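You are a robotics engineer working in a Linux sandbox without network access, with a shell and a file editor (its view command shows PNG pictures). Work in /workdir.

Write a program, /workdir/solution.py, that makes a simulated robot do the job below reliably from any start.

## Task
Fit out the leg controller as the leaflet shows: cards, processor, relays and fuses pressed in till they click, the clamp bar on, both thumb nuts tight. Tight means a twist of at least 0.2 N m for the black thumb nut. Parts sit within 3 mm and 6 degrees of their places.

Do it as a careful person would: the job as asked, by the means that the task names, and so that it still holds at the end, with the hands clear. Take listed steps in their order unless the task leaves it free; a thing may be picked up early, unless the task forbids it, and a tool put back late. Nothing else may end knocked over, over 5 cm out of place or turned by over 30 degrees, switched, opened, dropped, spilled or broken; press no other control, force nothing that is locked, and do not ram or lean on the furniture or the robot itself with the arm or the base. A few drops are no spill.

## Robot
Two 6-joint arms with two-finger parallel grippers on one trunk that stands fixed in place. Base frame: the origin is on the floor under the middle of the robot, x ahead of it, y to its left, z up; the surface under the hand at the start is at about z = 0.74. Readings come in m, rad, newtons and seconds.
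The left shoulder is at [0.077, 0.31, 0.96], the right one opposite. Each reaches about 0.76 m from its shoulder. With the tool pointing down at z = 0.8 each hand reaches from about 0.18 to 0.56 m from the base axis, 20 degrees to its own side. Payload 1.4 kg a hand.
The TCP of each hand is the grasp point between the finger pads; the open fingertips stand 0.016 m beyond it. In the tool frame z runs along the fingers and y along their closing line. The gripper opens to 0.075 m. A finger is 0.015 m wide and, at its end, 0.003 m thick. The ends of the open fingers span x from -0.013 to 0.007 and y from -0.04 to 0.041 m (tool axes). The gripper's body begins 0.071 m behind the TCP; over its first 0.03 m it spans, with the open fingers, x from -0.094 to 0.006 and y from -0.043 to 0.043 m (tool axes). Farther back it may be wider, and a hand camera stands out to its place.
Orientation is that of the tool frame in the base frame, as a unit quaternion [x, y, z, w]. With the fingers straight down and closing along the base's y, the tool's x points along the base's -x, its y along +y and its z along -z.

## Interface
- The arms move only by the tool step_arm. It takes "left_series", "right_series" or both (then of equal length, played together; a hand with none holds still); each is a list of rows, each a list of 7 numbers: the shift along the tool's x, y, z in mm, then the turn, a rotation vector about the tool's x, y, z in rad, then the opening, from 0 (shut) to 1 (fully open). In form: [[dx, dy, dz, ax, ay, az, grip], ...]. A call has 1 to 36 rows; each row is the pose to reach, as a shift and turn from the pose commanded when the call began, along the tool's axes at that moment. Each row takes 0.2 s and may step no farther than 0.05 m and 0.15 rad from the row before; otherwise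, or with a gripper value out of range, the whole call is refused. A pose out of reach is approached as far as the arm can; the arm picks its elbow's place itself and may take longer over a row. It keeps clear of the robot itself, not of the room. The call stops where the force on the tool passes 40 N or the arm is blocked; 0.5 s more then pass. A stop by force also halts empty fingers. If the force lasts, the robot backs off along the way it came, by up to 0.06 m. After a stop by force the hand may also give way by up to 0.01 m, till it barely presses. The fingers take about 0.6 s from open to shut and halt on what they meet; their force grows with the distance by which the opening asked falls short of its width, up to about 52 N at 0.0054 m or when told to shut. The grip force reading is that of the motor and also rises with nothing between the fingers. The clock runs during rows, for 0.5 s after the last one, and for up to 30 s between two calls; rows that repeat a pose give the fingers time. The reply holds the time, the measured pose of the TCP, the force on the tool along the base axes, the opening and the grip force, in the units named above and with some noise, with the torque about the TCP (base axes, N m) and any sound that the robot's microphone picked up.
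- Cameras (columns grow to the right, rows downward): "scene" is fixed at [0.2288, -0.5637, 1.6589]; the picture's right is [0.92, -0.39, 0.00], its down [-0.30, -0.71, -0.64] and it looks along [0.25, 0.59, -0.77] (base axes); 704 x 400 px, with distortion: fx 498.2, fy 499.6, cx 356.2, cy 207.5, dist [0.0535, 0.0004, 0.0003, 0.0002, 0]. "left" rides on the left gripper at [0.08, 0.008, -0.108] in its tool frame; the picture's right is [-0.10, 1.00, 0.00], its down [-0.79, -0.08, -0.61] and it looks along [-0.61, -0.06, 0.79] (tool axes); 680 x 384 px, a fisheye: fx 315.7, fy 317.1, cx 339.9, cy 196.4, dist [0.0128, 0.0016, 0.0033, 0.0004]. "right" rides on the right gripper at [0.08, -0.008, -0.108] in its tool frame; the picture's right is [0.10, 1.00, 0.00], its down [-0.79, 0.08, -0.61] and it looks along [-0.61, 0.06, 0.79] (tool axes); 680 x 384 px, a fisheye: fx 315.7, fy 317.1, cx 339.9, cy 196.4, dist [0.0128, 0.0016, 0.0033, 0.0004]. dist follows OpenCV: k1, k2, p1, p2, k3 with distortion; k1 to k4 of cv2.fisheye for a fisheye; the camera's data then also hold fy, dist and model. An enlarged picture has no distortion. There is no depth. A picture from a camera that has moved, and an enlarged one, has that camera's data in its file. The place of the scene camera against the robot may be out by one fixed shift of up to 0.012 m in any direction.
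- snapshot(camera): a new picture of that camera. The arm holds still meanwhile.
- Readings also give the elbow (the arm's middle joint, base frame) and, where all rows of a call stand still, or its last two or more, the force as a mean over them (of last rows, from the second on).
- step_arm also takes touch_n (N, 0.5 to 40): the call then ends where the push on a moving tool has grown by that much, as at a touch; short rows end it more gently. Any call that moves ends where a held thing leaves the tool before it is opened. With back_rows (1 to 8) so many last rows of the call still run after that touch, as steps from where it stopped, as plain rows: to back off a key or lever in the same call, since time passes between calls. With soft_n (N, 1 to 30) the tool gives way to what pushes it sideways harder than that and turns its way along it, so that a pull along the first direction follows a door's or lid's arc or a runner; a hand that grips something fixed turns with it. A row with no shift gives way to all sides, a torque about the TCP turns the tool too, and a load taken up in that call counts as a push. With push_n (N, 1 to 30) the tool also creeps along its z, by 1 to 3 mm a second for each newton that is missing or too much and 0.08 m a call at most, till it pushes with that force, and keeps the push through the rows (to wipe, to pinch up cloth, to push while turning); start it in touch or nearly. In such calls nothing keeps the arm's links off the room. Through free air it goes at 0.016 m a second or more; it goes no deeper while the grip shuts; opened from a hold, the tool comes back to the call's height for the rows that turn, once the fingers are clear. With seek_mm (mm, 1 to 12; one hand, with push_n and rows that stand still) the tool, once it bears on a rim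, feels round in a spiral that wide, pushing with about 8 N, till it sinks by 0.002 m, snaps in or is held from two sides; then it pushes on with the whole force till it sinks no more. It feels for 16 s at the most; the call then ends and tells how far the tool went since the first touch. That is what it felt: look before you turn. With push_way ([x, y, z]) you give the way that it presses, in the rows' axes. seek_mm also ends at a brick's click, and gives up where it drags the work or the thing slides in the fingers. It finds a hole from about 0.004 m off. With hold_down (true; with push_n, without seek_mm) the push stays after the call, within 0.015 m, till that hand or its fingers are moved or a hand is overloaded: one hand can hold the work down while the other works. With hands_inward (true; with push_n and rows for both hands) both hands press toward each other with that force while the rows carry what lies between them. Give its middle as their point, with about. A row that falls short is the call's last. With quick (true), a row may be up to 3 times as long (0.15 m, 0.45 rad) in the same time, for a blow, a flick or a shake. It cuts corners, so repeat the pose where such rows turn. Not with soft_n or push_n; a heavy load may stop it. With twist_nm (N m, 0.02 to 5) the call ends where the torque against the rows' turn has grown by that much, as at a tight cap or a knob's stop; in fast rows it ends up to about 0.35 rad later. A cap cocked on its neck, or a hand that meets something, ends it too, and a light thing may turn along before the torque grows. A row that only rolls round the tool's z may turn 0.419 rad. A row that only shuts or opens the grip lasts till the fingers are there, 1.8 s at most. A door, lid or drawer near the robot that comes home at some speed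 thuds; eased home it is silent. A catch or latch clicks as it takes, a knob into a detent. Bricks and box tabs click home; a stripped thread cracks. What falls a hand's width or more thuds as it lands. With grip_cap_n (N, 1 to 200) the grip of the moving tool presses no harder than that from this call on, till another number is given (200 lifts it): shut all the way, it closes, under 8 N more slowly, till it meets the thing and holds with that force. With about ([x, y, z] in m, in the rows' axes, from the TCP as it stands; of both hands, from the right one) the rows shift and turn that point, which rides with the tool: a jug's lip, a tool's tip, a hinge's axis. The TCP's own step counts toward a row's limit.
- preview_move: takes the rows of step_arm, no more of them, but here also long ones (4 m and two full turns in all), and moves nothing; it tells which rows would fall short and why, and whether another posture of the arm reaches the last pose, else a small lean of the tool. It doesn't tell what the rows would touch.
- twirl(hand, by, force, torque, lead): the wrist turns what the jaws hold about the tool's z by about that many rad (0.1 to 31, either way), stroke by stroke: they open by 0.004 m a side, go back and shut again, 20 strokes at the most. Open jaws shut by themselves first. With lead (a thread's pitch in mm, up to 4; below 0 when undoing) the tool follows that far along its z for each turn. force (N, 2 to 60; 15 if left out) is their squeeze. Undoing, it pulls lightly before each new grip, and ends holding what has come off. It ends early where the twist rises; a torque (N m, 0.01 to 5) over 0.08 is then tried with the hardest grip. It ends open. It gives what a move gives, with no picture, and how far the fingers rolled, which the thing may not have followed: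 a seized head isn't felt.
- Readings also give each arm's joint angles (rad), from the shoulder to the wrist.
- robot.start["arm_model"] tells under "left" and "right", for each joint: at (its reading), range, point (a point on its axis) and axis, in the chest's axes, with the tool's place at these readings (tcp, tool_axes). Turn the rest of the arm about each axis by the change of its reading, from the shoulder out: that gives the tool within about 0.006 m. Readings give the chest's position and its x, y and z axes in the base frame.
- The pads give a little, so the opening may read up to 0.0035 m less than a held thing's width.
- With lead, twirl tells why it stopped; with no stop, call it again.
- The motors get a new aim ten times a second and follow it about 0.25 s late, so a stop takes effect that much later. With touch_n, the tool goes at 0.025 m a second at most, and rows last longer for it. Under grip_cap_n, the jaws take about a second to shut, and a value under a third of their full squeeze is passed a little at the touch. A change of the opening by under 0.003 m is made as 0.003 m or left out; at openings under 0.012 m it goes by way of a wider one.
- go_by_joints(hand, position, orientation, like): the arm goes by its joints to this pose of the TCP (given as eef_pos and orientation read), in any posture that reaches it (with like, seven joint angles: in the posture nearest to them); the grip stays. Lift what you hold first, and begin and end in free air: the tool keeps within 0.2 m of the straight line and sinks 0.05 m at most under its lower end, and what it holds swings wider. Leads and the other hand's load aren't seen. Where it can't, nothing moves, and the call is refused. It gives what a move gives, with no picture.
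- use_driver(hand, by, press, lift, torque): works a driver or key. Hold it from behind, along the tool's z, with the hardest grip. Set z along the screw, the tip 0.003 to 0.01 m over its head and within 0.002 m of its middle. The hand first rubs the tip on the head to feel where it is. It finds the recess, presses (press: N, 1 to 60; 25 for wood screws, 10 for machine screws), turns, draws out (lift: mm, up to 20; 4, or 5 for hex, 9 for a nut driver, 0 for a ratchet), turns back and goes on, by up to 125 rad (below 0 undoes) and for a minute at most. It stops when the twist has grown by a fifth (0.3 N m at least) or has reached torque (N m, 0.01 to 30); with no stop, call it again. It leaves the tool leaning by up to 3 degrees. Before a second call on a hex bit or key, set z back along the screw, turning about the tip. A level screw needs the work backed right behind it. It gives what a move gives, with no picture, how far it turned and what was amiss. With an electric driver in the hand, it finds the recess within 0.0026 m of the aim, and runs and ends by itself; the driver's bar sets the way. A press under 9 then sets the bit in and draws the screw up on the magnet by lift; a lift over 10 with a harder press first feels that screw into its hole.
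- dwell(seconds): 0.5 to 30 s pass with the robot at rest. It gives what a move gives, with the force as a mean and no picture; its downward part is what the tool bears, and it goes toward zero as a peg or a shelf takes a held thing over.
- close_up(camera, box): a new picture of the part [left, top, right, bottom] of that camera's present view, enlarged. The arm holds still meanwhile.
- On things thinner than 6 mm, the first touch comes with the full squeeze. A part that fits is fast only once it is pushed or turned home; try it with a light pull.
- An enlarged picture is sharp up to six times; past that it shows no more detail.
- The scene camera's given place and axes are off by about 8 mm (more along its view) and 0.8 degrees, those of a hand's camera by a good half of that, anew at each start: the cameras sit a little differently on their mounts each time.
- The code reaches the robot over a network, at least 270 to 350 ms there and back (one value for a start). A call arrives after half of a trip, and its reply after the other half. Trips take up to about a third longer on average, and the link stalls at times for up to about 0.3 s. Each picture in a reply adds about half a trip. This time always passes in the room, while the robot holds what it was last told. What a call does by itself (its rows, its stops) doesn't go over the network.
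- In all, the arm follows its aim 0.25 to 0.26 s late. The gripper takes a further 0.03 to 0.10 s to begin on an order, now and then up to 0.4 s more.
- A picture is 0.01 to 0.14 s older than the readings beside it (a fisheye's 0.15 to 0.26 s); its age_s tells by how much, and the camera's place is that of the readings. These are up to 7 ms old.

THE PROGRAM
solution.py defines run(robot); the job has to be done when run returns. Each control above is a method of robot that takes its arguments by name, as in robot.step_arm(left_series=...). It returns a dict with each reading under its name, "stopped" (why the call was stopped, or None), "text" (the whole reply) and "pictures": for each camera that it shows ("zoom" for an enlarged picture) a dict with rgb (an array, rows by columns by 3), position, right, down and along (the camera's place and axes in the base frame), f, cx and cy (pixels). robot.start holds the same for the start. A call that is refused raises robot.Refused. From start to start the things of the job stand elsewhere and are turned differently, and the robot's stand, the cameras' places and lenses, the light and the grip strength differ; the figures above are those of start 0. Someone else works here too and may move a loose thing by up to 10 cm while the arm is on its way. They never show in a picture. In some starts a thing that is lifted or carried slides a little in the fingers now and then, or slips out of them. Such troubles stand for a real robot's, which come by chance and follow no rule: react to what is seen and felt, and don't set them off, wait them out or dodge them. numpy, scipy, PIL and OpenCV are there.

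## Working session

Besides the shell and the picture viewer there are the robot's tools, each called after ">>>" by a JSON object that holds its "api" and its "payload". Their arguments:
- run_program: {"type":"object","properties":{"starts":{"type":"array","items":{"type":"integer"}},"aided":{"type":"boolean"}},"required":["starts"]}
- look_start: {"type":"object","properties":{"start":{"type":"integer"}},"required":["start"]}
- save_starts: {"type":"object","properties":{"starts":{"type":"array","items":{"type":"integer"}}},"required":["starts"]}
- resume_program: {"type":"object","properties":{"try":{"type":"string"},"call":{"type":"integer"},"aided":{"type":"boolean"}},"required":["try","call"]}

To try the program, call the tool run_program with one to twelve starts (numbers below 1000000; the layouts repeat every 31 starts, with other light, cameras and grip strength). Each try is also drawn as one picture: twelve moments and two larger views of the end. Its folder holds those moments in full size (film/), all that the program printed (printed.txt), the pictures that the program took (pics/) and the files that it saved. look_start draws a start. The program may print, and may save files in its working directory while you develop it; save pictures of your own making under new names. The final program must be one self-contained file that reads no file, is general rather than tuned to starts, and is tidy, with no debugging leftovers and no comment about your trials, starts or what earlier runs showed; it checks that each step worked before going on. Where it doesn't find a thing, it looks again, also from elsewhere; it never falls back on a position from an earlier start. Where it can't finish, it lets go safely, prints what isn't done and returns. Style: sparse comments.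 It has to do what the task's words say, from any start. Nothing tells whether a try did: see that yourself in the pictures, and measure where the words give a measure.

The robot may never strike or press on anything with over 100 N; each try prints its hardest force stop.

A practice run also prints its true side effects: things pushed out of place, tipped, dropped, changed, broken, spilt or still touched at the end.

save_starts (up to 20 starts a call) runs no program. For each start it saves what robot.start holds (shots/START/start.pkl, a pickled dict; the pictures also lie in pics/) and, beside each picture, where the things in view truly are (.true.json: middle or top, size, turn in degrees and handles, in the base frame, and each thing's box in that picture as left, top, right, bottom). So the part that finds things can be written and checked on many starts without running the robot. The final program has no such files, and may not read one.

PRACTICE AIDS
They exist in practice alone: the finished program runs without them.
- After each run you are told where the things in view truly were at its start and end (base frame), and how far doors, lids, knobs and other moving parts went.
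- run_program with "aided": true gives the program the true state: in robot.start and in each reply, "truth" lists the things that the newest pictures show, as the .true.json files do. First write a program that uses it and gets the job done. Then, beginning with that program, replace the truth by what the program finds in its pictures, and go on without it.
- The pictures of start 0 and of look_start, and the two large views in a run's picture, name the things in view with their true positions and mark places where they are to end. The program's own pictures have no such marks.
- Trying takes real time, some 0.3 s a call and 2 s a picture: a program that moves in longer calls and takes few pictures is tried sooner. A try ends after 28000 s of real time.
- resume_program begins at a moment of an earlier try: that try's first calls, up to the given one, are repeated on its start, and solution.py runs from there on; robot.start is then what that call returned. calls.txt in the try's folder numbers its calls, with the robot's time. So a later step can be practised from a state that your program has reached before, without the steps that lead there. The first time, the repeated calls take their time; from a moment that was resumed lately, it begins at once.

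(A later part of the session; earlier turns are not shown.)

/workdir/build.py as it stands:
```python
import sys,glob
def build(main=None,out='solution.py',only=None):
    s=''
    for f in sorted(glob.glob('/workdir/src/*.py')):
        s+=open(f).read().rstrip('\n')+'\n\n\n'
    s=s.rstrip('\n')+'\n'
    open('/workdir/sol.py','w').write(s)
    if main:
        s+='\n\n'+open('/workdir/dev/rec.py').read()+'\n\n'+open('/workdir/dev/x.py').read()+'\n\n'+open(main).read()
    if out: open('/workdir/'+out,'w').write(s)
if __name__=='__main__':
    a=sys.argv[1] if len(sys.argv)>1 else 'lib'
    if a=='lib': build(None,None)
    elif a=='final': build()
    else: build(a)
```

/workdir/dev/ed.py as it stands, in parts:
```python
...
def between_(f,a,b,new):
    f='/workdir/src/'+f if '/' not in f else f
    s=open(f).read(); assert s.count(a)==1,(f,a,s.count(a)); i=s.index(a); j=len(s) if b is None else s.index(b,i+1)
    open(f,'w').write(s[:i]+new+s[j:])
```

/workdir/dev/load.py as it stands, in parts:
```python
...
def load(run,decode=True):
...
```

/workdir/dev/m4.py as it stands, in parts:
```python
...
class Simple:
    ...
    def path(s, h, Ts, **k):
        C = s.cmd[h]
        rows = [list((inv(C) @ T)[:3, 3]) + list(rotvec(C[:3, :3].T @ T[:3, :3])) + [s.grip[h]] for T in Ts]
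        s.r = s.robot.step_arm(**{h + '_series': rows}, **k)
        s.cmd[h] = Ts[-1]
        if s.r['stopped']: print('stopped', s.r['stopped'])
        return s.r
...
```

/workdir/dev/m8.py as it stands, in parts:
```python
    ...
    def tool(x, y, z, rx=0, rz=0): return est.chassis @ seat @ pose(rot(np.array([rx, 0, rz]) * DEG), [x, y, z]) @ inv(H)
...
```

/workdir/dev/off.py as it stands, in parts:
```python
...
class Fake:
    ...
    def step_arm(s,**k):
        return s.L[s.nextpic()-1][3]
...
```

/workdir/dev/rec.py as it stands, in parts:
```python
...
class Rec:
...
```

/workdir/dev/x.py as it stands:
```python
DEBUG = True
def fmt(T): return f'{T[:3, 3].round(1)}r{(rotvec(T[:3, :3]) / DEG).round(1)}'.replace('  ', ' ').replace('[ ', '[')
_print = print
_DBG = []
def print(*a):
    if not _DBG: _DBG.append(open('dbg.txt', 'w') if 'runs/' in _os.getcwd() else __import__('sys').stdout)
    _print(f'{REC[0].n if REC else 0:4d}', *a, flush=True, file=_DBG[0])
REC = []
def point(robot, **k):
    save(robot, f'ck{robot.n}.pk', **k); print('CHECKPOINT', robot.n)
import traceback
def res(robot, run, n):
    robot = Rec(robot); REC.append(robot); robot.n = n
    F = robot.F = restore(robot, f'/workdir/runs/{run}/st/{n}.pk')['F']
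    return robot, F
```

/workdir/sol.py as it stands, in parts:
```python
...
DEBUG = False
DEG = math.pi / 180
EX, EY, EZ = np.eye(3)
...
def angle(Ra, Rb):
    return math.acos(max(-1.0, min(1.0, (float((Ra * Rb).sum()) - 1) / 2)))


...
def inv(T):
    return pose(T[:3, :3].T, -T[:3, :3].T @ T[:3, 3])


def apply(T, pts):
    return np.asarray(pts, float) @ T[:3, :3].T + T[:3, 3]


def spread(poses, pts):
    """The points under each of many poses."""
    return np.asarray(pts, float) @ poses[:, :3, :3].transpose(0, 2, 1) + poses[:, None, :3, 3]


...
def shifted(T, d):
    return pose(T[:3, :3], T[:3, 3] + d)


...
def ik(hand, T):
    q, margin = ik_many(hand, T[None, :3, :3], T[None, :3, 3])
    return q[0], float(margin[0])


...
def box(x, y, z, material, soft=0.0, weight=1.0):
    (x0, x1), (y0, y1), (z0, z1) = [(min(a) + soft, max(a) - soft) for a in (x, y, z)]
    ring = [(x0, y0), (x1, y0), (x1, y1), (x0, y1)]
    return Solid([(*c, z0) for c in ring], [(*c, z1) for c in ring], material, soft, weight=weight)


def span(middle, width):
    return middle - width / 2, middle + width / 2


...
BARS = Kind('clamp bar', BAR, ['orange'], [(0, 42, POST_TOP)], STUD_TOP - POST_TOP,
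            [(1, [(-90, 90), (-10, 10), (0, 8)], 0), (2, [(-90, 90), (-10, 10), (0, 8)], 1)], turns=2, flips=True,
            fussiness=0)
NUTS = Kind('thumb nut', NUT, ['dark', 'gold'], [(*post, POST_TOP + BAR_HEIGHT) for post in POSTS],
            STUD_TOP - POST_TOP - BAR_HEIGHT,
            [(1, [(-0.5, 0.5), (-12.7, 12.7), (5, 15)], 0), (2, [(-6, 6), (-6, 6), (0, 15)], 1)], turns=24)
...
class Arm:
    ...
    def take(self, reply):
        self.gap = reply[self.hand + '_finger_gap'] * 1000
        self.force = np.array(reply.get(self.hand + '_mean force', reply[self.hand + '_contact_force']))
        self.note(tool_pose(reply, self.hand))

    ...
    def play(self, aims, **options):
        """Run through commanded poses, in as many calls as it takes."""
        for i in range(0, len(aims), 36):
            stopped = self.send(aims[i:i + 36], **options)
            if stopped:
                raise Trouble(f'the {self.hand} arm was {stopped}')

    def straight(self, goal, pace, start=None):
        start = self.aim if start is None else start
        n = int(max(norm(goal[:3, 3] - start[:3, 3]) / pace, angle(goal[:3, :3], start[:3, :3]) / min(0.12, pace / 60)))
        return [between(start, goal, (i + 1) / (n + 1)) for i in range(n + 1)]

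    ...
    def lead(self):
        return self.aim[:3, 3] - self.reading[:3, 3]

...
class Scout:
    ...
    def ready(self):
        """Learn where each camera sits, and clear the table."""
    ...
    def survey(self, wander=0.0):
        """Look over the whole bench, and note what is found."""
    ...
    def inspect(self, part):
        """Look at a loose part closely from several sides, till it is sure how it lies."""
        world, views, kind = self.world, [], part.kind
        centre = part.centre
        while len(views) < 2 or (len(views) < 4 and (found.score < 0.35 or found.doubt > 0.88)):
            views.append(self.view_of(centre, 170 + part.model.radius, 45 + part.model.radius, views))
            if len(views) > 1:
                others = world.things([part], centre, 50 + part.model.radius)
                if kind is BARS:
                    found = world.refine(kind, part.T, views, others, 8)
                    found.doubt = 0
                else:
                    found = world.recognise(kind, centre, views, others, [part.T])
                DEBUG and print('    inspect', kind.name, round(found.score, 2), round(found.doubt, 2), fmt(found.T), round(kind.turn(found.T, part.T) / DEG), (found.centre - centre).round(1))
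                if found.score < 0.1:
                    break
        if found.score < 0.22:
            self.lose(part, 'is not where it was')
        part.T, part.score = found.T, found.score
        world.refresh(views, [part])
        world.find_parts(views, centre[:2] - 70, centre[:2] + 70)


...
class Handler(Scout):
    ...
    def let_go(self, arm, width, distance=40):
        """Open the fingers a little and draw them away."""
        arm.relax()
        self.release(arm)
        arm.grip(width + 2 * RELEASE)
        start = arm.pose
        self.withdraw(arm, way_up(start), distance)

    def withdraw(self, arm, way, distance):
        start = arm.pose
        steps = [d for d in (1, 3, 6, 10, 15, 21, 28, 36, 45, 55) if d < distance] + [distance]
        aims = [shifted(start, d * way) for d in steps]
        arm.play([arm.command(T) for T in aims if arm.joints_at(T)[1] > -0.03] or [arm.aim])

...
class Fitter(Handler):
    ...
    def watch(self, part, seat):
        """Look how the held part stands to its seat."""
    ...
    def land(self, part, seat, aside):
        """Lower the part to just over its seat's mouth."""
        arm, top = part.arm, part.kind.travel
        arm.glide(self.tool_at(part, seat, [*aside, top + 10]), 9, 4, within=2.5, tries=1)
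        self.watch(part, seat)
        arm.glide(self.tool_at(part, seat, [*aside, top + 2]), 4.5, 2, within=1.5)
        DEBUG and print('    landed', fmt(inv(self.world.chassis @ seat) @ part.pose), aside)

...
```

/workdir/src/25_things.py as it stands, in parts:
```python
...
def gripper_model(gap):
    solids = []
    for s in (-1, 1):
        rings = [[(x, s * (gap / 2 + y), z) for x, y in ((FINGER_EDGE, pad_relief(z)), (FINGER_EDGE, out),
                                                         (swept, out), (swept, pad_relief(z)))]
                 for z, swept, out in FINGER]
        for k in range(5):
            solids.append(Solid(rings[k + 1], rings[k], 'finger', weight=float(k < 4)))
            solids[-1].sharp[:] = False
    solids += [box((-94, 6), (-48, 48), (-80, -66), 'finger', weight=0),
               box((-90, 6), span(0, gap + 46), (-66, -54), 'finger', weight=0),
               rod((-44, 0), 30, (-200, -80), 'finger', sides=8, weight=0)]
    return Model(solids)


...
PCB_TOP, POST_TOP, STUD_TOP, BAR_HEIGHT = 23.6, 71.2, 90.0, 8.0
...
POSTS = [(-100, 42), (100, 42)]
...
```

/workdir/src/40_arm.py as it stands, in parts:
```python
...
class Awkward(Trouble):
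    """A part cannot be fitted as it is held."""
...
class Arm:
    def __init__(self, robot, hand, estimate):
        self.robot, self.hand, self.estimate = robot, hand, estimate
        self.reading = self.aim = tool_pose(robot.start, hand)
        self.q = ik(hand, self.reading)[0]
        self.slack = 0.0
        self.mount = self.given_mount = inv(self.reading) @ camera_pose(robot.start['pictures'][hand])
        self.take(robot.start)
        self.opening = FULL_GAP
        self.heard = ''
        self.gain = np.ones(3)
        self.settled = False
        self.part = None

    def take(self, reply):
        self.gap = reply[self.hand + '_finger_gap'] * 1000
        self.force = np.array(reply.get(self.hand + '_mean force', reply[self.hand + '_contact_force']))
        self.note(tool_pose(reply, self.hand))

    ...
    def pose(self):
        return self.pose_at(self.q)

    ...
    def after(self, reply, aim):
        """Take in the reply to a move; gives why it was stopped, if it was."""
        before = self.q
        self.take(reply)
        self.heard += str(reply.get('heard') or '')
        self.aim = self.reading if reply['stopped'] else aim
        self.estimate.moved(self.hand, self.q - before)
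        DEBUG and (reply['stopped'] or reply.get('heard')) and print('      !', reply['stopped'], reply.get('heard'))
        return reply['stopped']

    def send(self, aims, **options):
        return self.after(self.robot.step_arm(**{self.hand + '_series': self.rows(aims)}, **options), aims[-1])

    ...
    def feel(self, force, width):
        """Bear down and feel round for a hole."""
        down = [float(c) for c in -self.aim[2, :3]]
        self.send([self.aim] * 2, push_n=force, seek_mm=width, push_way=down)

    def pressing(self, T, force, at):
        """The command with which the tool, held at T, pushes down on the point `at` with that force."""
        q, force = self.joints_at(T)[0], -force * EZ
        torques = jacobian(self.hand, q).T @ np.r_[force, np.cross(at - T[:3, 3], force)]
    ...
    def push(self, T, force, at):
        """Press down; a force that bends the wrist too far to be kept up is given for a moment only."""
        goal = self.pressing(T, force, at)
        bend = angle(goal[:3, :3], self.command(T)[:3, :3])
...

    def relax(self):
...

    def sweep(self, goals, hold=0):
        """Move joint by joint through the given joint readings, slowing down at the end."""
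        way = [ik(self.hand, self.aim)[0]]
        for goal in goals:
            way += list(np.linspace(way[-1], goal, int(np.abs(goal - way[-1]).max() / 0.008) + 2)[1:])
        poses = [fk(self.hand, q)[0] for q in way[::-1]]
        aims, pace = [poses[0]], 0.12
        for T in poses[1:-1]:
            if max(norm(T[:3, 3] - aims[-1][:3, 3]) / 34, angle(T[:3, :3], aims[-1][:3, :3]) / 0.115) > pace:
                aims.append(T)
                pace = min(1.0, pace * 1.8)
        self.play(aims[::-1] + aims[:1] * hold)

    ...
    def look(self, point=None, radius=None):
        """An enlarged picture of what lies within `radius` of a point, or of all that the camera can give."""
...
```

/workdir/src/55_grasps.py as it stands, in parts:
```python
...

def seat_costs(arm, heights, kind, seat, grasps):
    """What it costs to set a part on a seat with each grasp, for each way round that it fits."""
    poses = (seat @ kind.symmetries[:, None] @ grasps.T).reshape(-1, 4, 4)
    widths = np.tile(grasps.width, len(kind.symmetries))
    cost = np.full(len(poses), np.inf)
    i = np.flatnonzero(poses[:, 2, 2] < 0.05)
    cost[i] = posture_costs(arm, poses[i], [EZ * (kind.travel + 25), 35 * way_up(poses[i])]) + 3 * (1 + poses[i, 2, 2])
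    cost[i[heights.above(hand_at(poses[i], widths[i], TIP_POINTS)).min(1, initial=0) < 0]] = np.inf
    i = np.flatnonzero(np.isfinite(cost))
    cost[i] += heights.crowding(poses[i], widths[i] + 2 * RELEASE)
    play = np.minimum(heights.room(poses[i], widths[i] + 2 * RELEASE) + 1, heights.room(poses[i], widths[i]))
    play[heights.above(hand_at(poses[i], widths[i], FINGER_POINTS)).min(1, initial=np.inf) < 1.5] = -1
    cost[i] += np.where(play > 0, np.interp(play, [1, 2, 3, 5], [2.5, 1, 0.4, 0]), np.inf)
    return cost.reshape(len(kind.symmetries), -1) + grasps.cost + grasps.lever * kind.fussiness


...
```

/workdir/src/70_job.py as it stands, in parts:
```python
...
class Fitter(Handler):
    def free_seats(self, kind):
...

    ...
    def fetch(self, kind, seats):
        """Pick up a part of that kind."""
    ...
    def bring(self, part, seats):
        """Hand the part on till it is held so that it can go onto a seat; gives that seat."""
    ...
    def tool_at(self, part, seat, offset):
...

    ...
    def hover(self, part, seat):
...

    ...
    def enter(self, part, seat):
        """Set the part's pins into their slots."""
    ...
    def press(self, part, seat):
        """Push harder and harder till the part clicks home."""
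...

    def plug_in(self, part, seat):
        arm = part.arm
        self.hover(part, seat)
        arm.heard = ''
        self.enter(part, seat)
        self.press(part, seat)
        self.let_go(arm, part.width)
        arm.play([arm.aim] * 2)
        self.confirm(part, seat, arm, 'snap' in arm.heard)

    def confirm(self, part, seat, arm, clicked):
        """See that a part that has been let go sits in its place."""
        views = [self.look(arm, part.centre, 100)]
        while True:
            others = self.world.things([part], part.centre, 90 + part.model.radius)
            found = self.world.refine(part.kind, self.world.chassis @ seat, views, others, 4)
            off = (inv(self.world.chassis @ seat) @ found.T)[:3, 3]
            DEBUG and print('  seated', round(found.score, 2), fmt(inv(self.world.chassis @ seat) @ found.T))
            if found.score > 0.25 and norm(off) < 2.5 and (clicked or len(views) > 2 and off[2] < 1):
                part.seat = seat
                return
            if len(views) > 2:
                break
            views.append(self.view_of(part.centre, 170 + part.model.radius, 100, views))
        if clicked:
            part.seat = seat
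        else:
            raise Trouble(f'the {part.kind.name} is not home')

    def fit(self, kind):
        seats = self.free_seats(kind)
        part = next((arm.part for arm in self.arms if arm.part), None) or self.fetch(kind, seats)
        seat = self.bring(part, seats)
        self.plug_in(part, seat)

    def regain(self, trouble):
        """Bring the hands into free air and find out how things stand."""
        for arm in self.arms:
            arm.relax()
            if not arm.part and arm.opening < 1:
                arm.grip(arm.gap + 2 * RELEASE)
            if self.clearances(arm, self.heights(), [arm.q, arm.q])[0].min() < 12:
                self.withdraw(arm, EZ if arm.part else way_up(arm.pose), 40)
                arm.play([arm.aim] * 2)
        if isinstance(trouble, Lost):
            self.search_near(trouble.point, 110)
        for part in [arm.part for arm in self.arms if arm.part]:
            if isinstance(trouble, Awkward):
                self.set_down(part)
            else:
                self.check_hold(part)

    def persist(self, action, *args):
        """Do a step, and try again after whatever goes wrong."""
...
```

View /workdir/tmp/a.png

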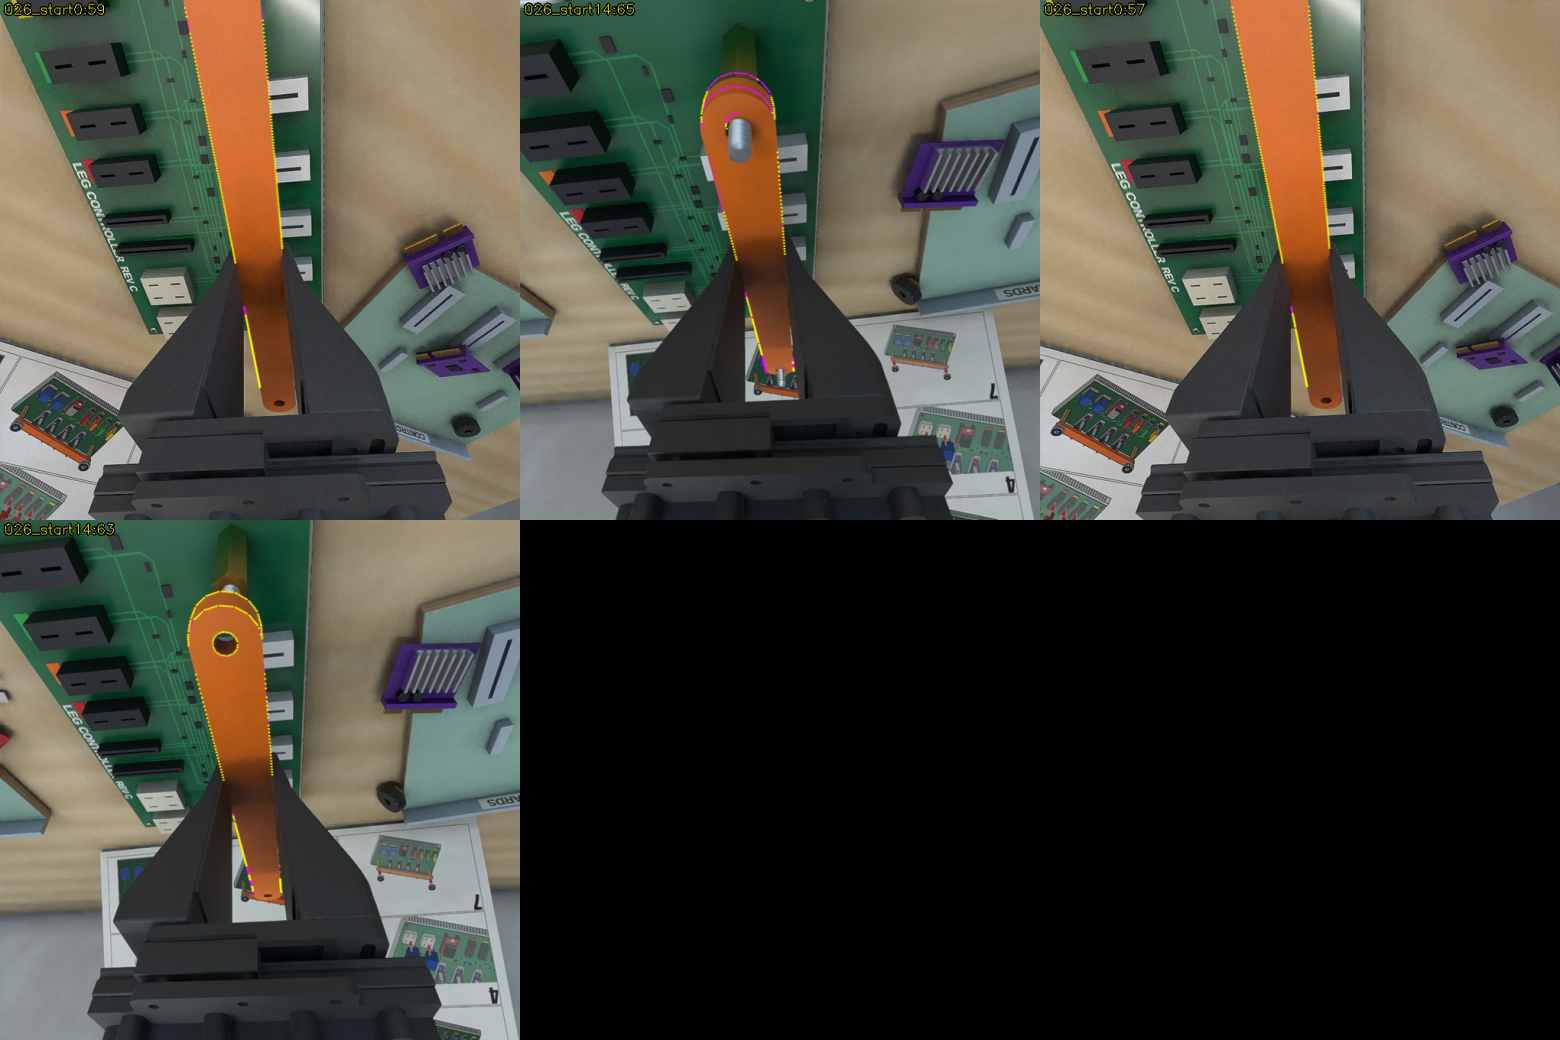

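```bash
cd /workdir; python3 - <<'EOF'
import sys; sys.path.insert(0,'/workdir')
from dev.load import *
for run,m in (('026_start0',58),('026_start14',64)):
    for n,name,k,r in load(run,False):
        if n==m and name=='step_arm': print([l for l in r['text'].split('\n') if not l.startswith(('right','chest'))])
EOF
```

```text
['clock: 142.1', 'left_eef_pos: [0.4509, 0.0824, 0.8446]', 'left_orientation: [-0.338, 0.94, -0.042, 0.014]', 'left_contact_force: [-0.7, 1.0, 8.9]', 'left_mean force: [-0.7, 1.0, 8.85]', 'left_wrist_torque: [0.13, 0.07, 0.04]', 'left_finger_gap: 0.0189', 'left_grasp_force: 51.6', 'left_joint angles: [0.403, 0.766, 0.0, 1.311, 0.986, 1.525, 1.096]', 'left_elbow: [0.2469, 0.22, 1.15]', "left joints allow a turn about the tool's z of: [3.316, -0.873]", 'the left tool went since the first touch: [0.0004, -0.0003, -0.0002]']
['clock: 156.6', 'left_eef_pos: [0.4811, 0.1046, 0.8172]', 'left_orientation: [0.009, 0.99, 0.018, 0.142]', 'left_contact_force: [-5.9, 4.7, 9.1]', 'left_mean force: [-2.17, 1.51, 8.43]', 'left_wrist_torque: [-0.06, -0.13, -0.1]', 'left_finger_gap: 0.0189', 'left_grasp_force: 52.4', 'left_joint angles: [0.452, 0.791, 0.0, 1.363, 0.744, 1.724, 0.414]', 'left_elbow: [0.2469, 0.209, 1.1461]', "left joints allow a turn about the tool's z of: [2.618, -1.571]", 'the left tool went since the first touch: [0.0002, -0.0001, -0.0011]']
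```

```bash
cd /workdir; cat > dev/k3.py <<'EOF'
def run(robot):
    robot, F = res(robot, '026_start0', 58)
    arm = F.arms[0]; part = arm.part; seat = BARS.seats[0]
    def rep(t): print(t, fmt(arm.reading), 'lead', arm.lead.round(1), round(angle(arm.aim[:3,:3], arm.reading[:3,:3]) / DEG, 1), arm.force)
    rep('after')
    arm.play([arm.aim] * 3); rep('zero rows')
    arm.play(arm.straight(shifted(arm.aim, 10 * EZ), 3) + [shifted(arm.aim, 10 * EZ)] * 2); rep('up 10')
    arm.play(arm.straight(shifted(arm.aim, 20 * EZ), 3) + [shifted(arm.aim, 20 * EZ)] * 2); rep('up 30')
    arm.play(arm.straight(shifted(arm.aim, -15 * EZ), 3) + [shifted(arm.aim, -15 * EZ)] * 2); rep('down 15')
    r = robot.step_arm(left_series=[[0, 0, 0, 0, 0, 0, 0]] * 12, push_n=15.0); arm.take(r); rep('push 15'); print(r['stopped'])
    arm.play([arm.aim] * 3); rep('zero rows')
    arm.play(arm.straight(shifted(arm.aim, 10 * EZ), 3) + [shifted(arm.aim, 10 * EZ)] * 2); rep('up 10')
    arm.play(arm.straight(shifted(arm.aim, 20 * EZ), 3) + [shifted(arm.aim, 20 * EZ)] * 2); rep('up 30')
EOF
python3 build.py dev/k3.py
```

```text
(no output)
```

>>> {"api": "resume_program", "payload": {"try": "026_start0", "call": 58}}

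```text
start 0: the program ran to its end; ended at 160 s after 8 calls; force stops 0; side effects: ctl bar is still touched; picture: runs/027_start0/film.png
truly, at the start (base frame, m): leg controller chassis middle [0.47, 0.054, 0.785], turned 34.0 degrees; orange clamp bar middle [0.538, 0.33, 0.763], turned -90.0 degrees; purple motor card middle [0.472, 0.412, 0.775], turned -90.0 degrees; purple motor card middle [0.472, 0.356, 0.775], turned -90.0 degrees; purple motor card middle [0.503, 0.297, 0.765], turned 102.0 degrees; purple motor card middle [0.433, 0.219, 0.756], turned 62.0 degrees; yellow blade fuse middle [0.637, -0.267, 0.756], turned 0.0 degrees; green blade fuse middle [0.447, -0.171, 0.755], turned 55.0 degrees; orange blade fuse middle [0.599, -0.318, 0.755], turned 21.0 degrees; red blade fuse middle [0.508, -0.223, 0.755], turned 148.0 degrees; blue power relay middle [0.409, -0.282, 0.751], turned 71.0 degrees; blue power relay middle [0.43, -0.372, 0.751], turned -57.0 degrees; red processor module middle [0.556, -0.156, 0.764], turned -90.0 degrees; black thumb nut middle [0.646, 0.341, 0.747], turned -87.0 degrees; black thumb nut middle [0.582, 0.403, 0.758], turned 71.0 degrees; motor card board middle [0.53, 0.33, 0.753], turned -90.0 degrees
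truly, at the end (base frame, m): leg controller chassis middle [0.47, 0.054, 0.785], turned 34.0 degrees; orange clamp bar middle [0.452, 0.092, 0.835], turned -146.0 degrees; purple motor card middle [0.472, 0.412, 0.775], turned -90.0 degrees; purple motor card middle [0.472, 0.356, 0.775], turned -90.0 degrees; purple motor card middle [0.507, 0.3, 0.763], turned 171.0 degrees; purple motor card middle [0.433, 0.219, 0.756], turned 62.0 degrees; yellow blade fuse middle [0.637, -0.267, 0.756], turned 0.0 degrees; green blade fuse middle [0.447, -0.171, 0.755], turned 55.0 degrees; orange blade fuse middle [0.599, -0.318, 0.755], turned 21.0 degrees; red blade fuse middle [0.508, -0.223, 0.755], turned 148.0 degrees; blue power relay middle [0.409, -0.282, 0.751], turned 71.0 degrees; blue power relay middle [0.43, -0.372, 0.751], turned -57.0 degrees; red processor module middle [0.556, -0.156, 0.764], turned -90.0 degrees; black thumb nut middle [0.582, 0.403, 0.758], turned 71.0 degrees; motor card board middle [0.53, 0.33, 0.753], turned -90.0 degrees; fuse and relay board middle [0.53, -0.228, 0.753], turned -90.0 degrees
```

```bash
cd /workdir; cat runs/027_start0/dbg.txt
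```

```text
  58 after [450.9 82.4 844.6]r[-60.3 167.7 -7.5] lead [-2.3 -0.8  0.7] 1.5 [-0.7   1.    8.85]
  59 zero rows [450.9 82.4 844.6]r[-60.3 167.8 -7.5] lead [-2.3 -0.8  0.7] 1.5 [-1.17  0.29  9.08]
  60 up 10 [450.7 82.3 845.1]r[-60.3 167.7 -7.5] lead [-2.1 -0.7 10.2] 1.5 [-4.36  1.74  3.76]
  61 up 30 [451.4 85.5 851.8]r[-60.5 167.7 -6.2] lead [-2.8 -3.9 23.5] 0.7 [-3.98  1.75 -1.  ]
  62 down 15 [452.  84.2 845.3]r[-60.5 167.7 -6.6] lead [-3.4 -2.6 15. ] 0.9 [ 3.17 -1.11  5.13]
  63 push 15 [452.4 83.9 843.9]r[-60.3 167.6 -6.8] lead [-3.8 -2.3 16.4] 1.1 [ 2.09 -0.36 12.45]
  63 None
  64 zero rows [452.4 83.9 843.9]r[-60.3 167.6 -6.8] lead [-3.8 -2.3 16.4] 1.1 [ 1.97 -0.42 12.8 ]
  65 up 10 [452.2 84.1 844.6]r[-60.3 167.6 -7. ] lead [-3.6 -2.5 25.7] 1.2 [0.53 0.23 8.29]
  66 up 30 [452.  84.7 846.4]r[-60.2 167.4 -6.6] lead [-3.4 -3.1 43.9] 1.0 [-3.81  1.6  -0.66]
```

```bash
cd /workdir; cat > tmp/e1.py <<'EOF'
import sys; sys.path.insert(0,'/workdir')
from dev.ed import *
sub('40_arm.py','''        """Bear down and feel round for a hole."""
        down = [float(c) for c in -self.aim[2, :3]]
        self.send([self.aim] * 2, push_n=force, seek_mm=width, push_way=down)
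''','''        """Bear down and feel round for a hole."""
        down = [float(c) for c in -self.aim[2, :3]]
        stopped = self.send([self.aim] * 2, push_n=force, seek_mm=width, push_way=down)
        # The command has crept by an unknown amount; only a stop sets it back to the measured pose.
        for _ in range(3):
            stopped = stopped or self.send(self.straight(shifted(self.aim, -14 * EZ), 2), touch_n=0.5)
''')
EOF
python3 tmp/e1.py; cat > dev/k3.py <<'EOF'
def run(robot):
    robot, F = res(robot, '026_start0', 58)
    arm = F.arms[0]; part = arm.part; seat = BARS.seats[0]
    def rep(t): print(t, fmt(arm.reading), 'lead', arm.lead.round(1), round(angle(arm.aim[:3,:3], arm.reading[:3,:3]) / DEG, 1), arm.force)
    rep('after')
    arm.send(arm.straight(shifted(arm.aim, -14 * EZ), 2), touch_n=0.5); rep('touch')
    arm.play([arm.aim] * 3); rep('zero rows')
    arm.play(arm.straight(shifted(arm.aim, 10 * EZ), 3) + [shifted(arm.aim, 10 * EZ)] * 2); rep('up 10')
    arm.play(arm.straight(shifted(arm.aim, 20 * EZ), 3) + [shifted(arm.aim, 20 * EZ)] * 2); rep('up 30')
    for dx in (3.2, 2.2):
        F.land(part, seat, np.array([-dx, 0])); F.watch(part, seat)
        arm.feel(10, 4); rep('felt'); F.watch(part, seat)
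        F.withdraw(arm, EZ, 30); rep('up')
EOF
python3 build.py dev/k3.py
```

```text
(no output)
```

>>> {"api": "resume_program", "payload": {"try": "026_start0", "call": 58}}

```text
start 0: the program ran to its end; ended at 221 s after 29 calls; force stops 0; side effects: ctl bar is still touched; picture: runs/028_start0/film.png
truly, at the start (base frame, m): leg controller chassis middle [0.47, 0.054, 0.785], turned 34.0 degrees; orange clamp bar middle [0.538, 0.33, 0.763], turned -90.0 degrees; purple motor card middle [0.472, 0.412, 0.775], turned -90.0 degrees; purple motor card middle [0.472, 0.356, 0.775], turned -90.0 degrees; purple motor card middle [0.503, 0.297, 0.765], turned 102.0 degrees; purple motor card middle [0.433, 0.219, 0.756], turned 62.0 degrees; yellow blade fuse middle [0.637, -0.267, 0.756], turned 0.0 degrees; green blade fuse middle [0.447, -0.171, 0.755], turned 55.0 degrees; orange blade fuse middle [0.599, -0.318, 0.755], turned 21.0 degrees; red blade fuse middle [0.508, -0.223, 0.755], turned 148.0 degrees; blue power relay middle [0.409, -0.282, 0.751], turned 71.0 degrees; blue power relay middle [0.43, -0.372, 0.751], turned -57.0 degrees; red processor module middle [0.556, -0.156, 0.764], turned -90.0 degrees; black thumb nut middle [0.646, 0.341, 0.747], turned -87.0 degrees; black thumb nut middle [0.582, 0.403, 0.758], turned 71.0 degrees; motor card board middle [0.53, 0.33, 0.753], turned -90.0 degrees
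truly, at the end (base frame, m): leg controller chassis middle [0.47, 0.054, 0.785], turned 34.0 degrees; orange clamp bar middle [0.447, 0.088, 0.835], turned -146.0 degrees; purple motor card middle [0.472, 0.412, 0.775], turned -90.0 degrees; purple motor card middle [0.472, 0.356, 0.775], turned -90.0 degrees; purple motor card middle [0.507, 0.3, 0.763], turned 171.0 degrees; purple motor card middle [0.433, 0.219, 0.756], turned 62.0 degrees; yellow blade fuse middle [0.637, -0.267, 0.756], turned 0.0 degrees; green blade fuse middle [0.447, -0.171, 0.755], turned 55.0 degrees; orange blade fuse middle [0.599, -0.318, 0.755], turned 21.0 degrees; red blade fuse middle [0.508, -0.223, 0.755], turned 148.0 degrees; blue power relay middle [0.409, -0.282, 0.751], turned 71.0 degrees; blue power relay middle [0.43, -0.372, 0.751], turned -57.0 degrees; red processor module middle [0.556, -0.156, 0.764], turned -90.0 degrees; black thumb nut middle [0.582, 0.403, 0.758], turned 71.0 degrees; motor card board middle [0.53, 0.33, 0.753], turned -90.0 degrees; fuse and relay board middle [0.53, -0.228, 0.753], turned -90.0 degrees
```

```bash
cd /workdir; cat runs/028_start0/dbg.txt; cat runs/028_start0/calls.txt | tail -28 | tr '\n' ';'
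```

```text
  58 after [450.9 82.4 844.6]r[-60.3 167.7 -7.5] lead [-2.3 -0.8  0.7] 1.5 [-0.7   1.    8.85]
  59       ! stopped in row 1 (left hand): the force on the tool changed by as much as was asked; the commanded pose now lies on the row's line, as far along as the tool got None
  59 touch [450.2 82.3 846.6]r[-60.6 168.  -7.9] lead [0. 0. 0.] 0.0 [ 0.4 -0.9  0.7]
  60 zero rows [450.2 82.3 846.6]r[-60.6 168.  -7.9] lead [0. 0. 0.] 0.0 [-0.23 -0.27  0.6 ]
  61 up 10 [450.2 82.1 851.5]r[-60.6 168.1 -7.7] lead [0.  0.2 5.1] 0.2 [-0.76  0.06 -1.3 ]
  62 up 30 [448.3 82.7 868.9]r[-60.7 168.3 -7.3] lead [ 1.9 -0.4  7.7] 0.5 [-1.47  0.44 -2.08]
  66     hold 0.69 [0. -0.  0.3]r[0. -0.7 0.1] 18.9 0.2
  66     offset [-2.6 -1.8 29.9]r[-0.3 -0. -0.2]
  70     landed [-3.4 -0.4 21.7]r[-0. -0.1 0.2] [-3.2  0. ]
  71     hold 0.68 [0. -0.1 0.3]r[0. -0.7 0.1] 18.9 0.2
  71     offset [-3.2 -1.1 21.7]r[-0.2 0.  0.1]
  73       ! stopped in row 2 (left hand): the force on the tool changed by as much as was asked; the commanded pose now lies on the row's line, as far along as the tool got None
  73 felt [446.  80.5 825.9]r[-60.6 168.  -6.1] lead [0. 0. 0.] 0.0 [-1.2 -0.4  0. ]
  74     hold 0.78 [0. -0.  0.6]r[0.1 -0.5 0.1] 18.9 0.4
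  74     offset [-2.7 0.2 0.4]r[-0.6 0.7 -0. ]
  75 up [445.9 80.8 849.1]r[-60.7 168.3 -5.5] lead [0.4 0.1 6.9] 0.5 [ 1.5 -0.9 -0.9]
  77     hold 0.71 [0. -0.  0.6]r[0.1 -0.4 0.1] 18.9 0.4
  77     offset [0. -0.9 29.8]r[-0.2 0.3 0.3]
  82     landed [-2.4 0.1 21.2]r[-0.1 -0.2 -0. ] [-2.2  0. ]
  83     hold 0.7 [0. -0.  0.6]r[0.1 -0.5 0.1] 18.9 0.4
  83     offset [-2.5 -1.1 21.1]r[-0.2 -0.1 -0.1]
  85       ! stopped in row 2 (left hand): the force on the tool changed by as much as was asked; the commanded pose now lies on the row's line, as far along as the tool got None
  85 felt [445.8 79.9 825.9]r[-60.4 168.2 -5.4] lead [0. 0. 0.] 0.0 [-2.1  1.9  0.7]
  86     hold 0.78 [0. -0.  0.9]r[0.1 -0.7 0.1] 18.9 0.6
  86     offset [-2.8 0.4 0.5]r[-0.2 0.7 -0.2]
  87 up [446.7 79.9 847.4]r[-60.5 168.5 -4.8] lead [-0.8  0.2  8.3] 0.5 [-0.1 -0.1 -0.5]
60 144.6 s step_arm;61 146.7 s step_arm;62 149.4 s step_arm;63 150.9 s step_arm;64 153.3 s step_arm;65 154.8 s step_arm;66 155.2 s close_up;67 157.0 s step_arm;68 158.4 s step_arm;69 160.2 s step_arm;70 161.6 s step_arm;71 162.0 s close_up;72 181.6 s step_arm;73 182.8 s step_arm;74 183.2 s close_up;75 185.9 s step_arm;76 187.6 s step_arm;77 187.9 s close_up;78 189.8 s step_arm;79 191.5 s step_arm;80 193.4 s step_arm;81 194.9 s step_arm;82 196.4 s step_arm;83 196.7 s close_up;84 216.2 s step_arm;85 217.4 s step_arm;86 217.8 s close_up;87 220.5 s step_arm;
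```

```bash
cd /workdir; cat > tmp/e1.py <<'EOF'
import sys; sys.path.insert(0,'/workdir')
from dev.ed import *
sub('40_arm.py','''        self.aim = self.reading if reply['stopped'] else aim
''','''        self.aim = self.reading if reply['stopped'] else aim
        if reply['stopped']:
            self.adrift = 'is now the measured one' not in reply['stopped']
''')
sub('40_arm.py','''        self.settled = False
''','''        self.settled = self.adrift = False
''')
sub('40_arm.py','''only a stop sets it back to the measured pose.''','''a stop draws it back to the tool.''')
sub('40_arm.py','''    def sweep(self, goals, hold=0):
        """Move joint by joint through the given joint readings, slowing down at the end."""
''','''    def anchor(self):
        """Give the present aim as an absolute pose, where the robot may have changed the command by itself."""
        q = ik(self.hand, self.aim)[0]
        reply = self.robot.go_by_joints(hand=self.hand, position=list(map(float, self.aim[:3, 3] / 1000)),
                                        orientation=list(map(float, Rotation.from_matrix(self.aim[:3, :3]).as_quat())),
                                        like=self.angles)
        self.adrift = False
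        self.after(reply, self.aim)
        DEBUG and print('      anchored', self.lead.round(1), round(angle(self.aim[:3, :3], self.reading[:3, :3]) / DEG, 1))

    def sweep(self, goals, hold=0):
        """Move joint by joint through the given joint readings, slowing down at the end."""
        if self.adrift:
            self.anchor()
''')
sub('40_arm.py',"        q = ik(self.hand, self.aim)[0]\n        reply","        reply")
sub('40_arm.py','''        self.gap = reply[self.hand + '_finger_gap'] * 1000
''','''        self.gap = reply[self.hand + '_finger_gap'] * 1000
        self.angles = reply[self.hand + '_joint angles']
''')
sub('25_things.py','''            solids[-1].sharp[:] = False
    solids += [box((-94, 6), (-48, 48), (-80, -66), 'finger', weight=0),
               box((-90, 6), span(0, gap + 46), (-66, -54), 'finger', weight=0),
''','''            solids[-1].sharp[:] = False
        solids.append(box((-90, 6), (s * gap / 2, s * (gap / 2 + 23)), (-66, -54), 'finger', weight=0))
    solids += [box((-94, 6), (-48, 48), (-80, -66), 'finger', weight=0),
''')
sub('55_grasps.py','''    return cost.reshape(len(kind.symmetries), -1) + grasps.cost + grasps.lever * kind.fussiness
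''','''    if kind is BARS:
        cost += np.tile(blindness(grasps.T), len(kind.symmetries))
    return cost.reshape(len(kind.symmetries), -1) + grasps.cost + grasps.lever * kind.fussiness
''')
sub('55_grasps.py','''def seat_costs(arm, heights, kind, seat, grasps):''','''def blindness(grasps):
    """What it costs to hold the bar so that neither hole shows between the camera and the fingers."""
    x, _, z = spread(np.linalg.inv(grasps), [(x, 0, BAR_HEIGHT / 2) for x, _ in POSTS]).T
    return np.interp(np.arctan2(80 - x, z + 108) / DEG, [4, 8, 26, 32], [2.5, 0, 0, 2.5]).min(0)


def seat_costs(arm, heights, kind, seat, grasps):''')
between_('70_job.py','    def plug_in(','    def confirm(',
'''    def plug_in(self, part, seat):
        part.arm.heard = ''
        self.enter(part, seat)
        self.press(part, seat)
        return 'snap' in part.arm.heard

    def lay_bar(self, part, seat):
        """Put the bar down over both studs."""
        arm = part.arm
        for aside in (0, 0, 2.5, -2.5, 5, -5):
            self.land(part, seat, [aside, 0])
            arm.feel(8, 3)
            height = self.watch(part, seat)[2]
            if 3 < height < part.kind.travel - 4:
                arm.push(self.tool_at(part, seat, [0, 0, 0]), 6, (self.world.chassis @ seat)[:3, 3])
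                height = self.watch(part, seat)[2]
                arm.relax()
            ends = apply(inv(self.world.chassis @ seat) @ part.pose, [(x, 0, 0) for x, _ in POSTS])
            if height < 3.5 and ends[:, 2].max() < 9:
                return False
            self.withdraw(arm, EZ, part.kind.travel + 22 - min(ends[:, 2]))
        raise Awkward('the clamp bar does not go over the studs')

''')
between_('70_job.py','    def fit(self, kind):','    def regain(',
'''    def fit(self, kind):
        seats = self.free_seats(kind)
        part = next((arm.part for arm in self.arms if arm.part), None) or self.fetch(kind, seats)
        seat = self.bring(part, seats)
        arm = part.arm
        self.hover(part, seat)
        clicked = self.lay_bar(part, seat) if kind is BARS else self.plug_in(part, seat)
        self.let_go(arm, part.width)
        arm.play([arm.aim] * 2)
        self.confirm(part, seat, arm, clicked)

''')
sub('70_job.py','''        views = [self.look(arm, part.centre, 100)]''','''        views = [self.look(arm, part.centre, 80 + part.model.radius)]''')
sub('70_job.py','''170 + part.model.radius, 100, views))''','''170 + part.model.radius, 80 + part.model.radius, views))''')
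sub('70_job.py','''(clicked or len(views) > 2 and off[2] < 1)''','''(clicked or len(views) > 1 and off[2] < (2 if part.kind is BARS else 1))''')
EOF
python3 tmp/e1.py; cat > dev/b2.py <<'EOF'
def run(robot):
    robot = Rec(robot); REC.append(robot); t0 = _time.time()
    F = robot.F = Fitter(robot); F.ready(); F.survey()
    try:
        F.persist(F.fit, BARS)
        seats = F.free_seats(NUTS); part = F.persist(F.fetch, NUTS, seats); seat = F.bring(part, seats); arm = part.arm
        F.hover(part, seat)
        print('lean', math.acos(-arm.pose[2, 2]) / DEG, fmt(inv(part.held)), fmt(seat))
        F.land(part, seat, np.zeros(2)); F.watch(part, seat)
        arm.feel(8, 3)
        F.watch(part, seat)
    except Exception:
        print(traceback.format_exc()[-900:])
EOF
python3 build.py dev/b2.py
```

```text
(no output)
```

>>> {"api": "run_program", "payload": {"starts": [0,9], "aided": true}}

```text
start 0: the program ran to its end; ended at 237 s after 97 calls; force stops 0; side effects: ctl nut is still touched; picture: runs/029_start0/film.png
truly, at the start (base frame, m): leg controller chassis middle [0.47, 0.054, 0.785], turned 34.0 degrees; orange clamp bar middle [0.538, 0.33, 0.763], turned -90.0 degrees; purple motor card middle [0.472, 0.412, 0.775], turned -90.0 degrees; purple motor card middle [0.472, 0.356, 0.775], turned -90.0 degrees; purple motor card middle [0.503, 0.297, 0.765], turned 102.0 degrees; purple motor card middle [0.433, 0.219, 0.756], turned 62.0 degrees; yellow blade fuse middle [0.637, -0.267, 0.756], turned 0.0 degrees; green blade fuse middle [0.447, -0.171, 0.755], turned 55.0 degrees; orange blade fuse middle [0.599, -0.318, 0.755], turned 21.0 degrees; red blade fuse middle [0.508, -0.223, 0.755], turned 148.0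 degrees; blue power relay middle [0.409, -0.282, 0.751], turned 71.0 degrees; blue power relay middle [0.43, -0.372, 0.751], turned -57.0 degrees; red processor module middle [0.556, -0.156, 0.764], turned -90.0 degrees; black thumb nut middle [0.646, 0.341, 0.747], turned -87.0 degrees; black thumb nut middle [0.582, 0.403, 0.758], turned 71.0 degrees; motor card board middle [0.53, 0.33, 0.753], turned -90.0 degrees
truly, at the end (base frame, m): leg controller chassis middle [0.47, 0.054, 0.785], turned 34.0 degrees; orange clamp bar middle [0.448, 0.089, 0.814], turned 34.0 degrees; purple motor card middle [0.472, 0.412, 0.775], turned -90.0 degrees; purple motor card middle [0.472, 0.356, 0.775], turned -90.0 degrees; purple motor card middle [0.51, 0.299, 0.762], turned 172.0 degrees; purple motor card middle [0.433, 0.219, 0.756], turned 61.0 degrees; yellow blade fuse middle [0.637, -0.267, 0.756], turned 0.0 degrees; green blade fuse middle [0.447, -0.171, 0.755], turned 55.0 degrees; orange blade fuse middle [0.599, -0.318, 0.755], turned 21.0 degrees; red blade fuse middle [0.508, -0.223, 0.755], turned 148.0 degrees; blue power relay middle [0.409, -0.282, 0.751], turned 71.0 degrees; blue power relay middle [0.43, -0.372, 0.751], turned -57.0 degrees; red processor module middle [0.556, -0.156, 0.764], turned -90.0 degrees; black thumb nut middle [0.646, 0.341, 0.747], turned -87.0 degrees; black thumb nut middle [0.364, 0.033, 0.831], turned 93.0 degrees; fuse and relay board middle [0.53, -0.228, 0.753], turned -90.0 degrees

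start 9: the program ran to its end; ended at 269 s after 119 calls; force stops 0; side effects: ctl nut is still touched; picture: runs/029_start9/film.png
truly, at the start (base frame, m): leg controller chassis middle [0.52, 0.05, 0.785], turned -90.0 degrees; orange clamp bar middle [0.554, 0.328, 0.763], turned -89.0 degrees; purple motor card middle [0.487, 0.409, 0.775], turned -89.0 degrees; purple motor card middle [0.488, 0.353, 0.775], turned -89.0 degrees; purple motor card middle [0.489, 0.297, 0.775], turned -89.0 degrees; purple motor card middle [0.49, 0.241, 0.775], turned -89.0 degrees; yellow blade fuse middle [0.451, -0.292, 0.755], turned -77.0 degrees; green blade fuse middle [0.483, -0.093, 0.75], turned 93.0 degrees; orange blade fuse middle [0.48, -0.379, 0.744], turned -85.0 degrees; red blade fuse middle [0.462, -0.232, 0.755], turned -27.0 degrees; blue power relay middle [0.507, -0.312, 0.762], turned 175.0 degrees; blue power relay middle [0.561, -0.369, 0.755], turned -102.0 degrees; red processor module middle [0.533, -0.202, 0.765], turned -170.0 degrees; black thumb nut middle [0.601, 0.418, 0.758], turned -11.0 degrees; black thumb nut middle [0.595, 0.32, 0.758], turned -176.0 degrees; motor card board middle [0.546, 0.328, 0.753], turned -89.0 degrees
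truly, at the end (base frame, m): leg controller chassis middle [0.52, 0.05, 0.785], turned -90.0 degrees; orange clamp bar middle [0.561, 0.05, 0.814], turned -90.0 degrees; purple motor card middle [0.487, 0.409, 0.775], turned -89.0 degrees; purple motor card middle [0.488, 0.353, 0.775], turned -89.0 degrees; purple motor card middle [0.489, 0.297, 0.775], turned -89.0 degrees; purple motor card middle [0.49, 0.241, 0.775], turned -89.0 degrees; yellow blade fuse middle [0.451, -0.292, 0.755], turned -77.0 degrees; green blade fuse middle [0.483, -0.093, 0.75], turned 93.0 degrees; orange blade fuse middle [0.48, -0.379, 0.744], turned -85.0 degrees; red blade fuse middle [0.462, -0.232, 0.755], turned -27.0 degrees; blue power relay middle [0.507, -0.312, 0.762], turned 175.0 degrees; blue power relay middle [0.561, -0.369, 0.755], turned -102.0 degrees; red processor module middle [0.533, -0.202, 0.765], turned -170.0 degrees; black thumb nut middle [0.562, 0.15, 0.831], turned -131.0 degrees; black thumb nut middle [0.594, 0.32, 0.758], turned -176.0 degrees; motor card board middle [0.546, 0.328, 0.753], turned -89.0 degrees
```

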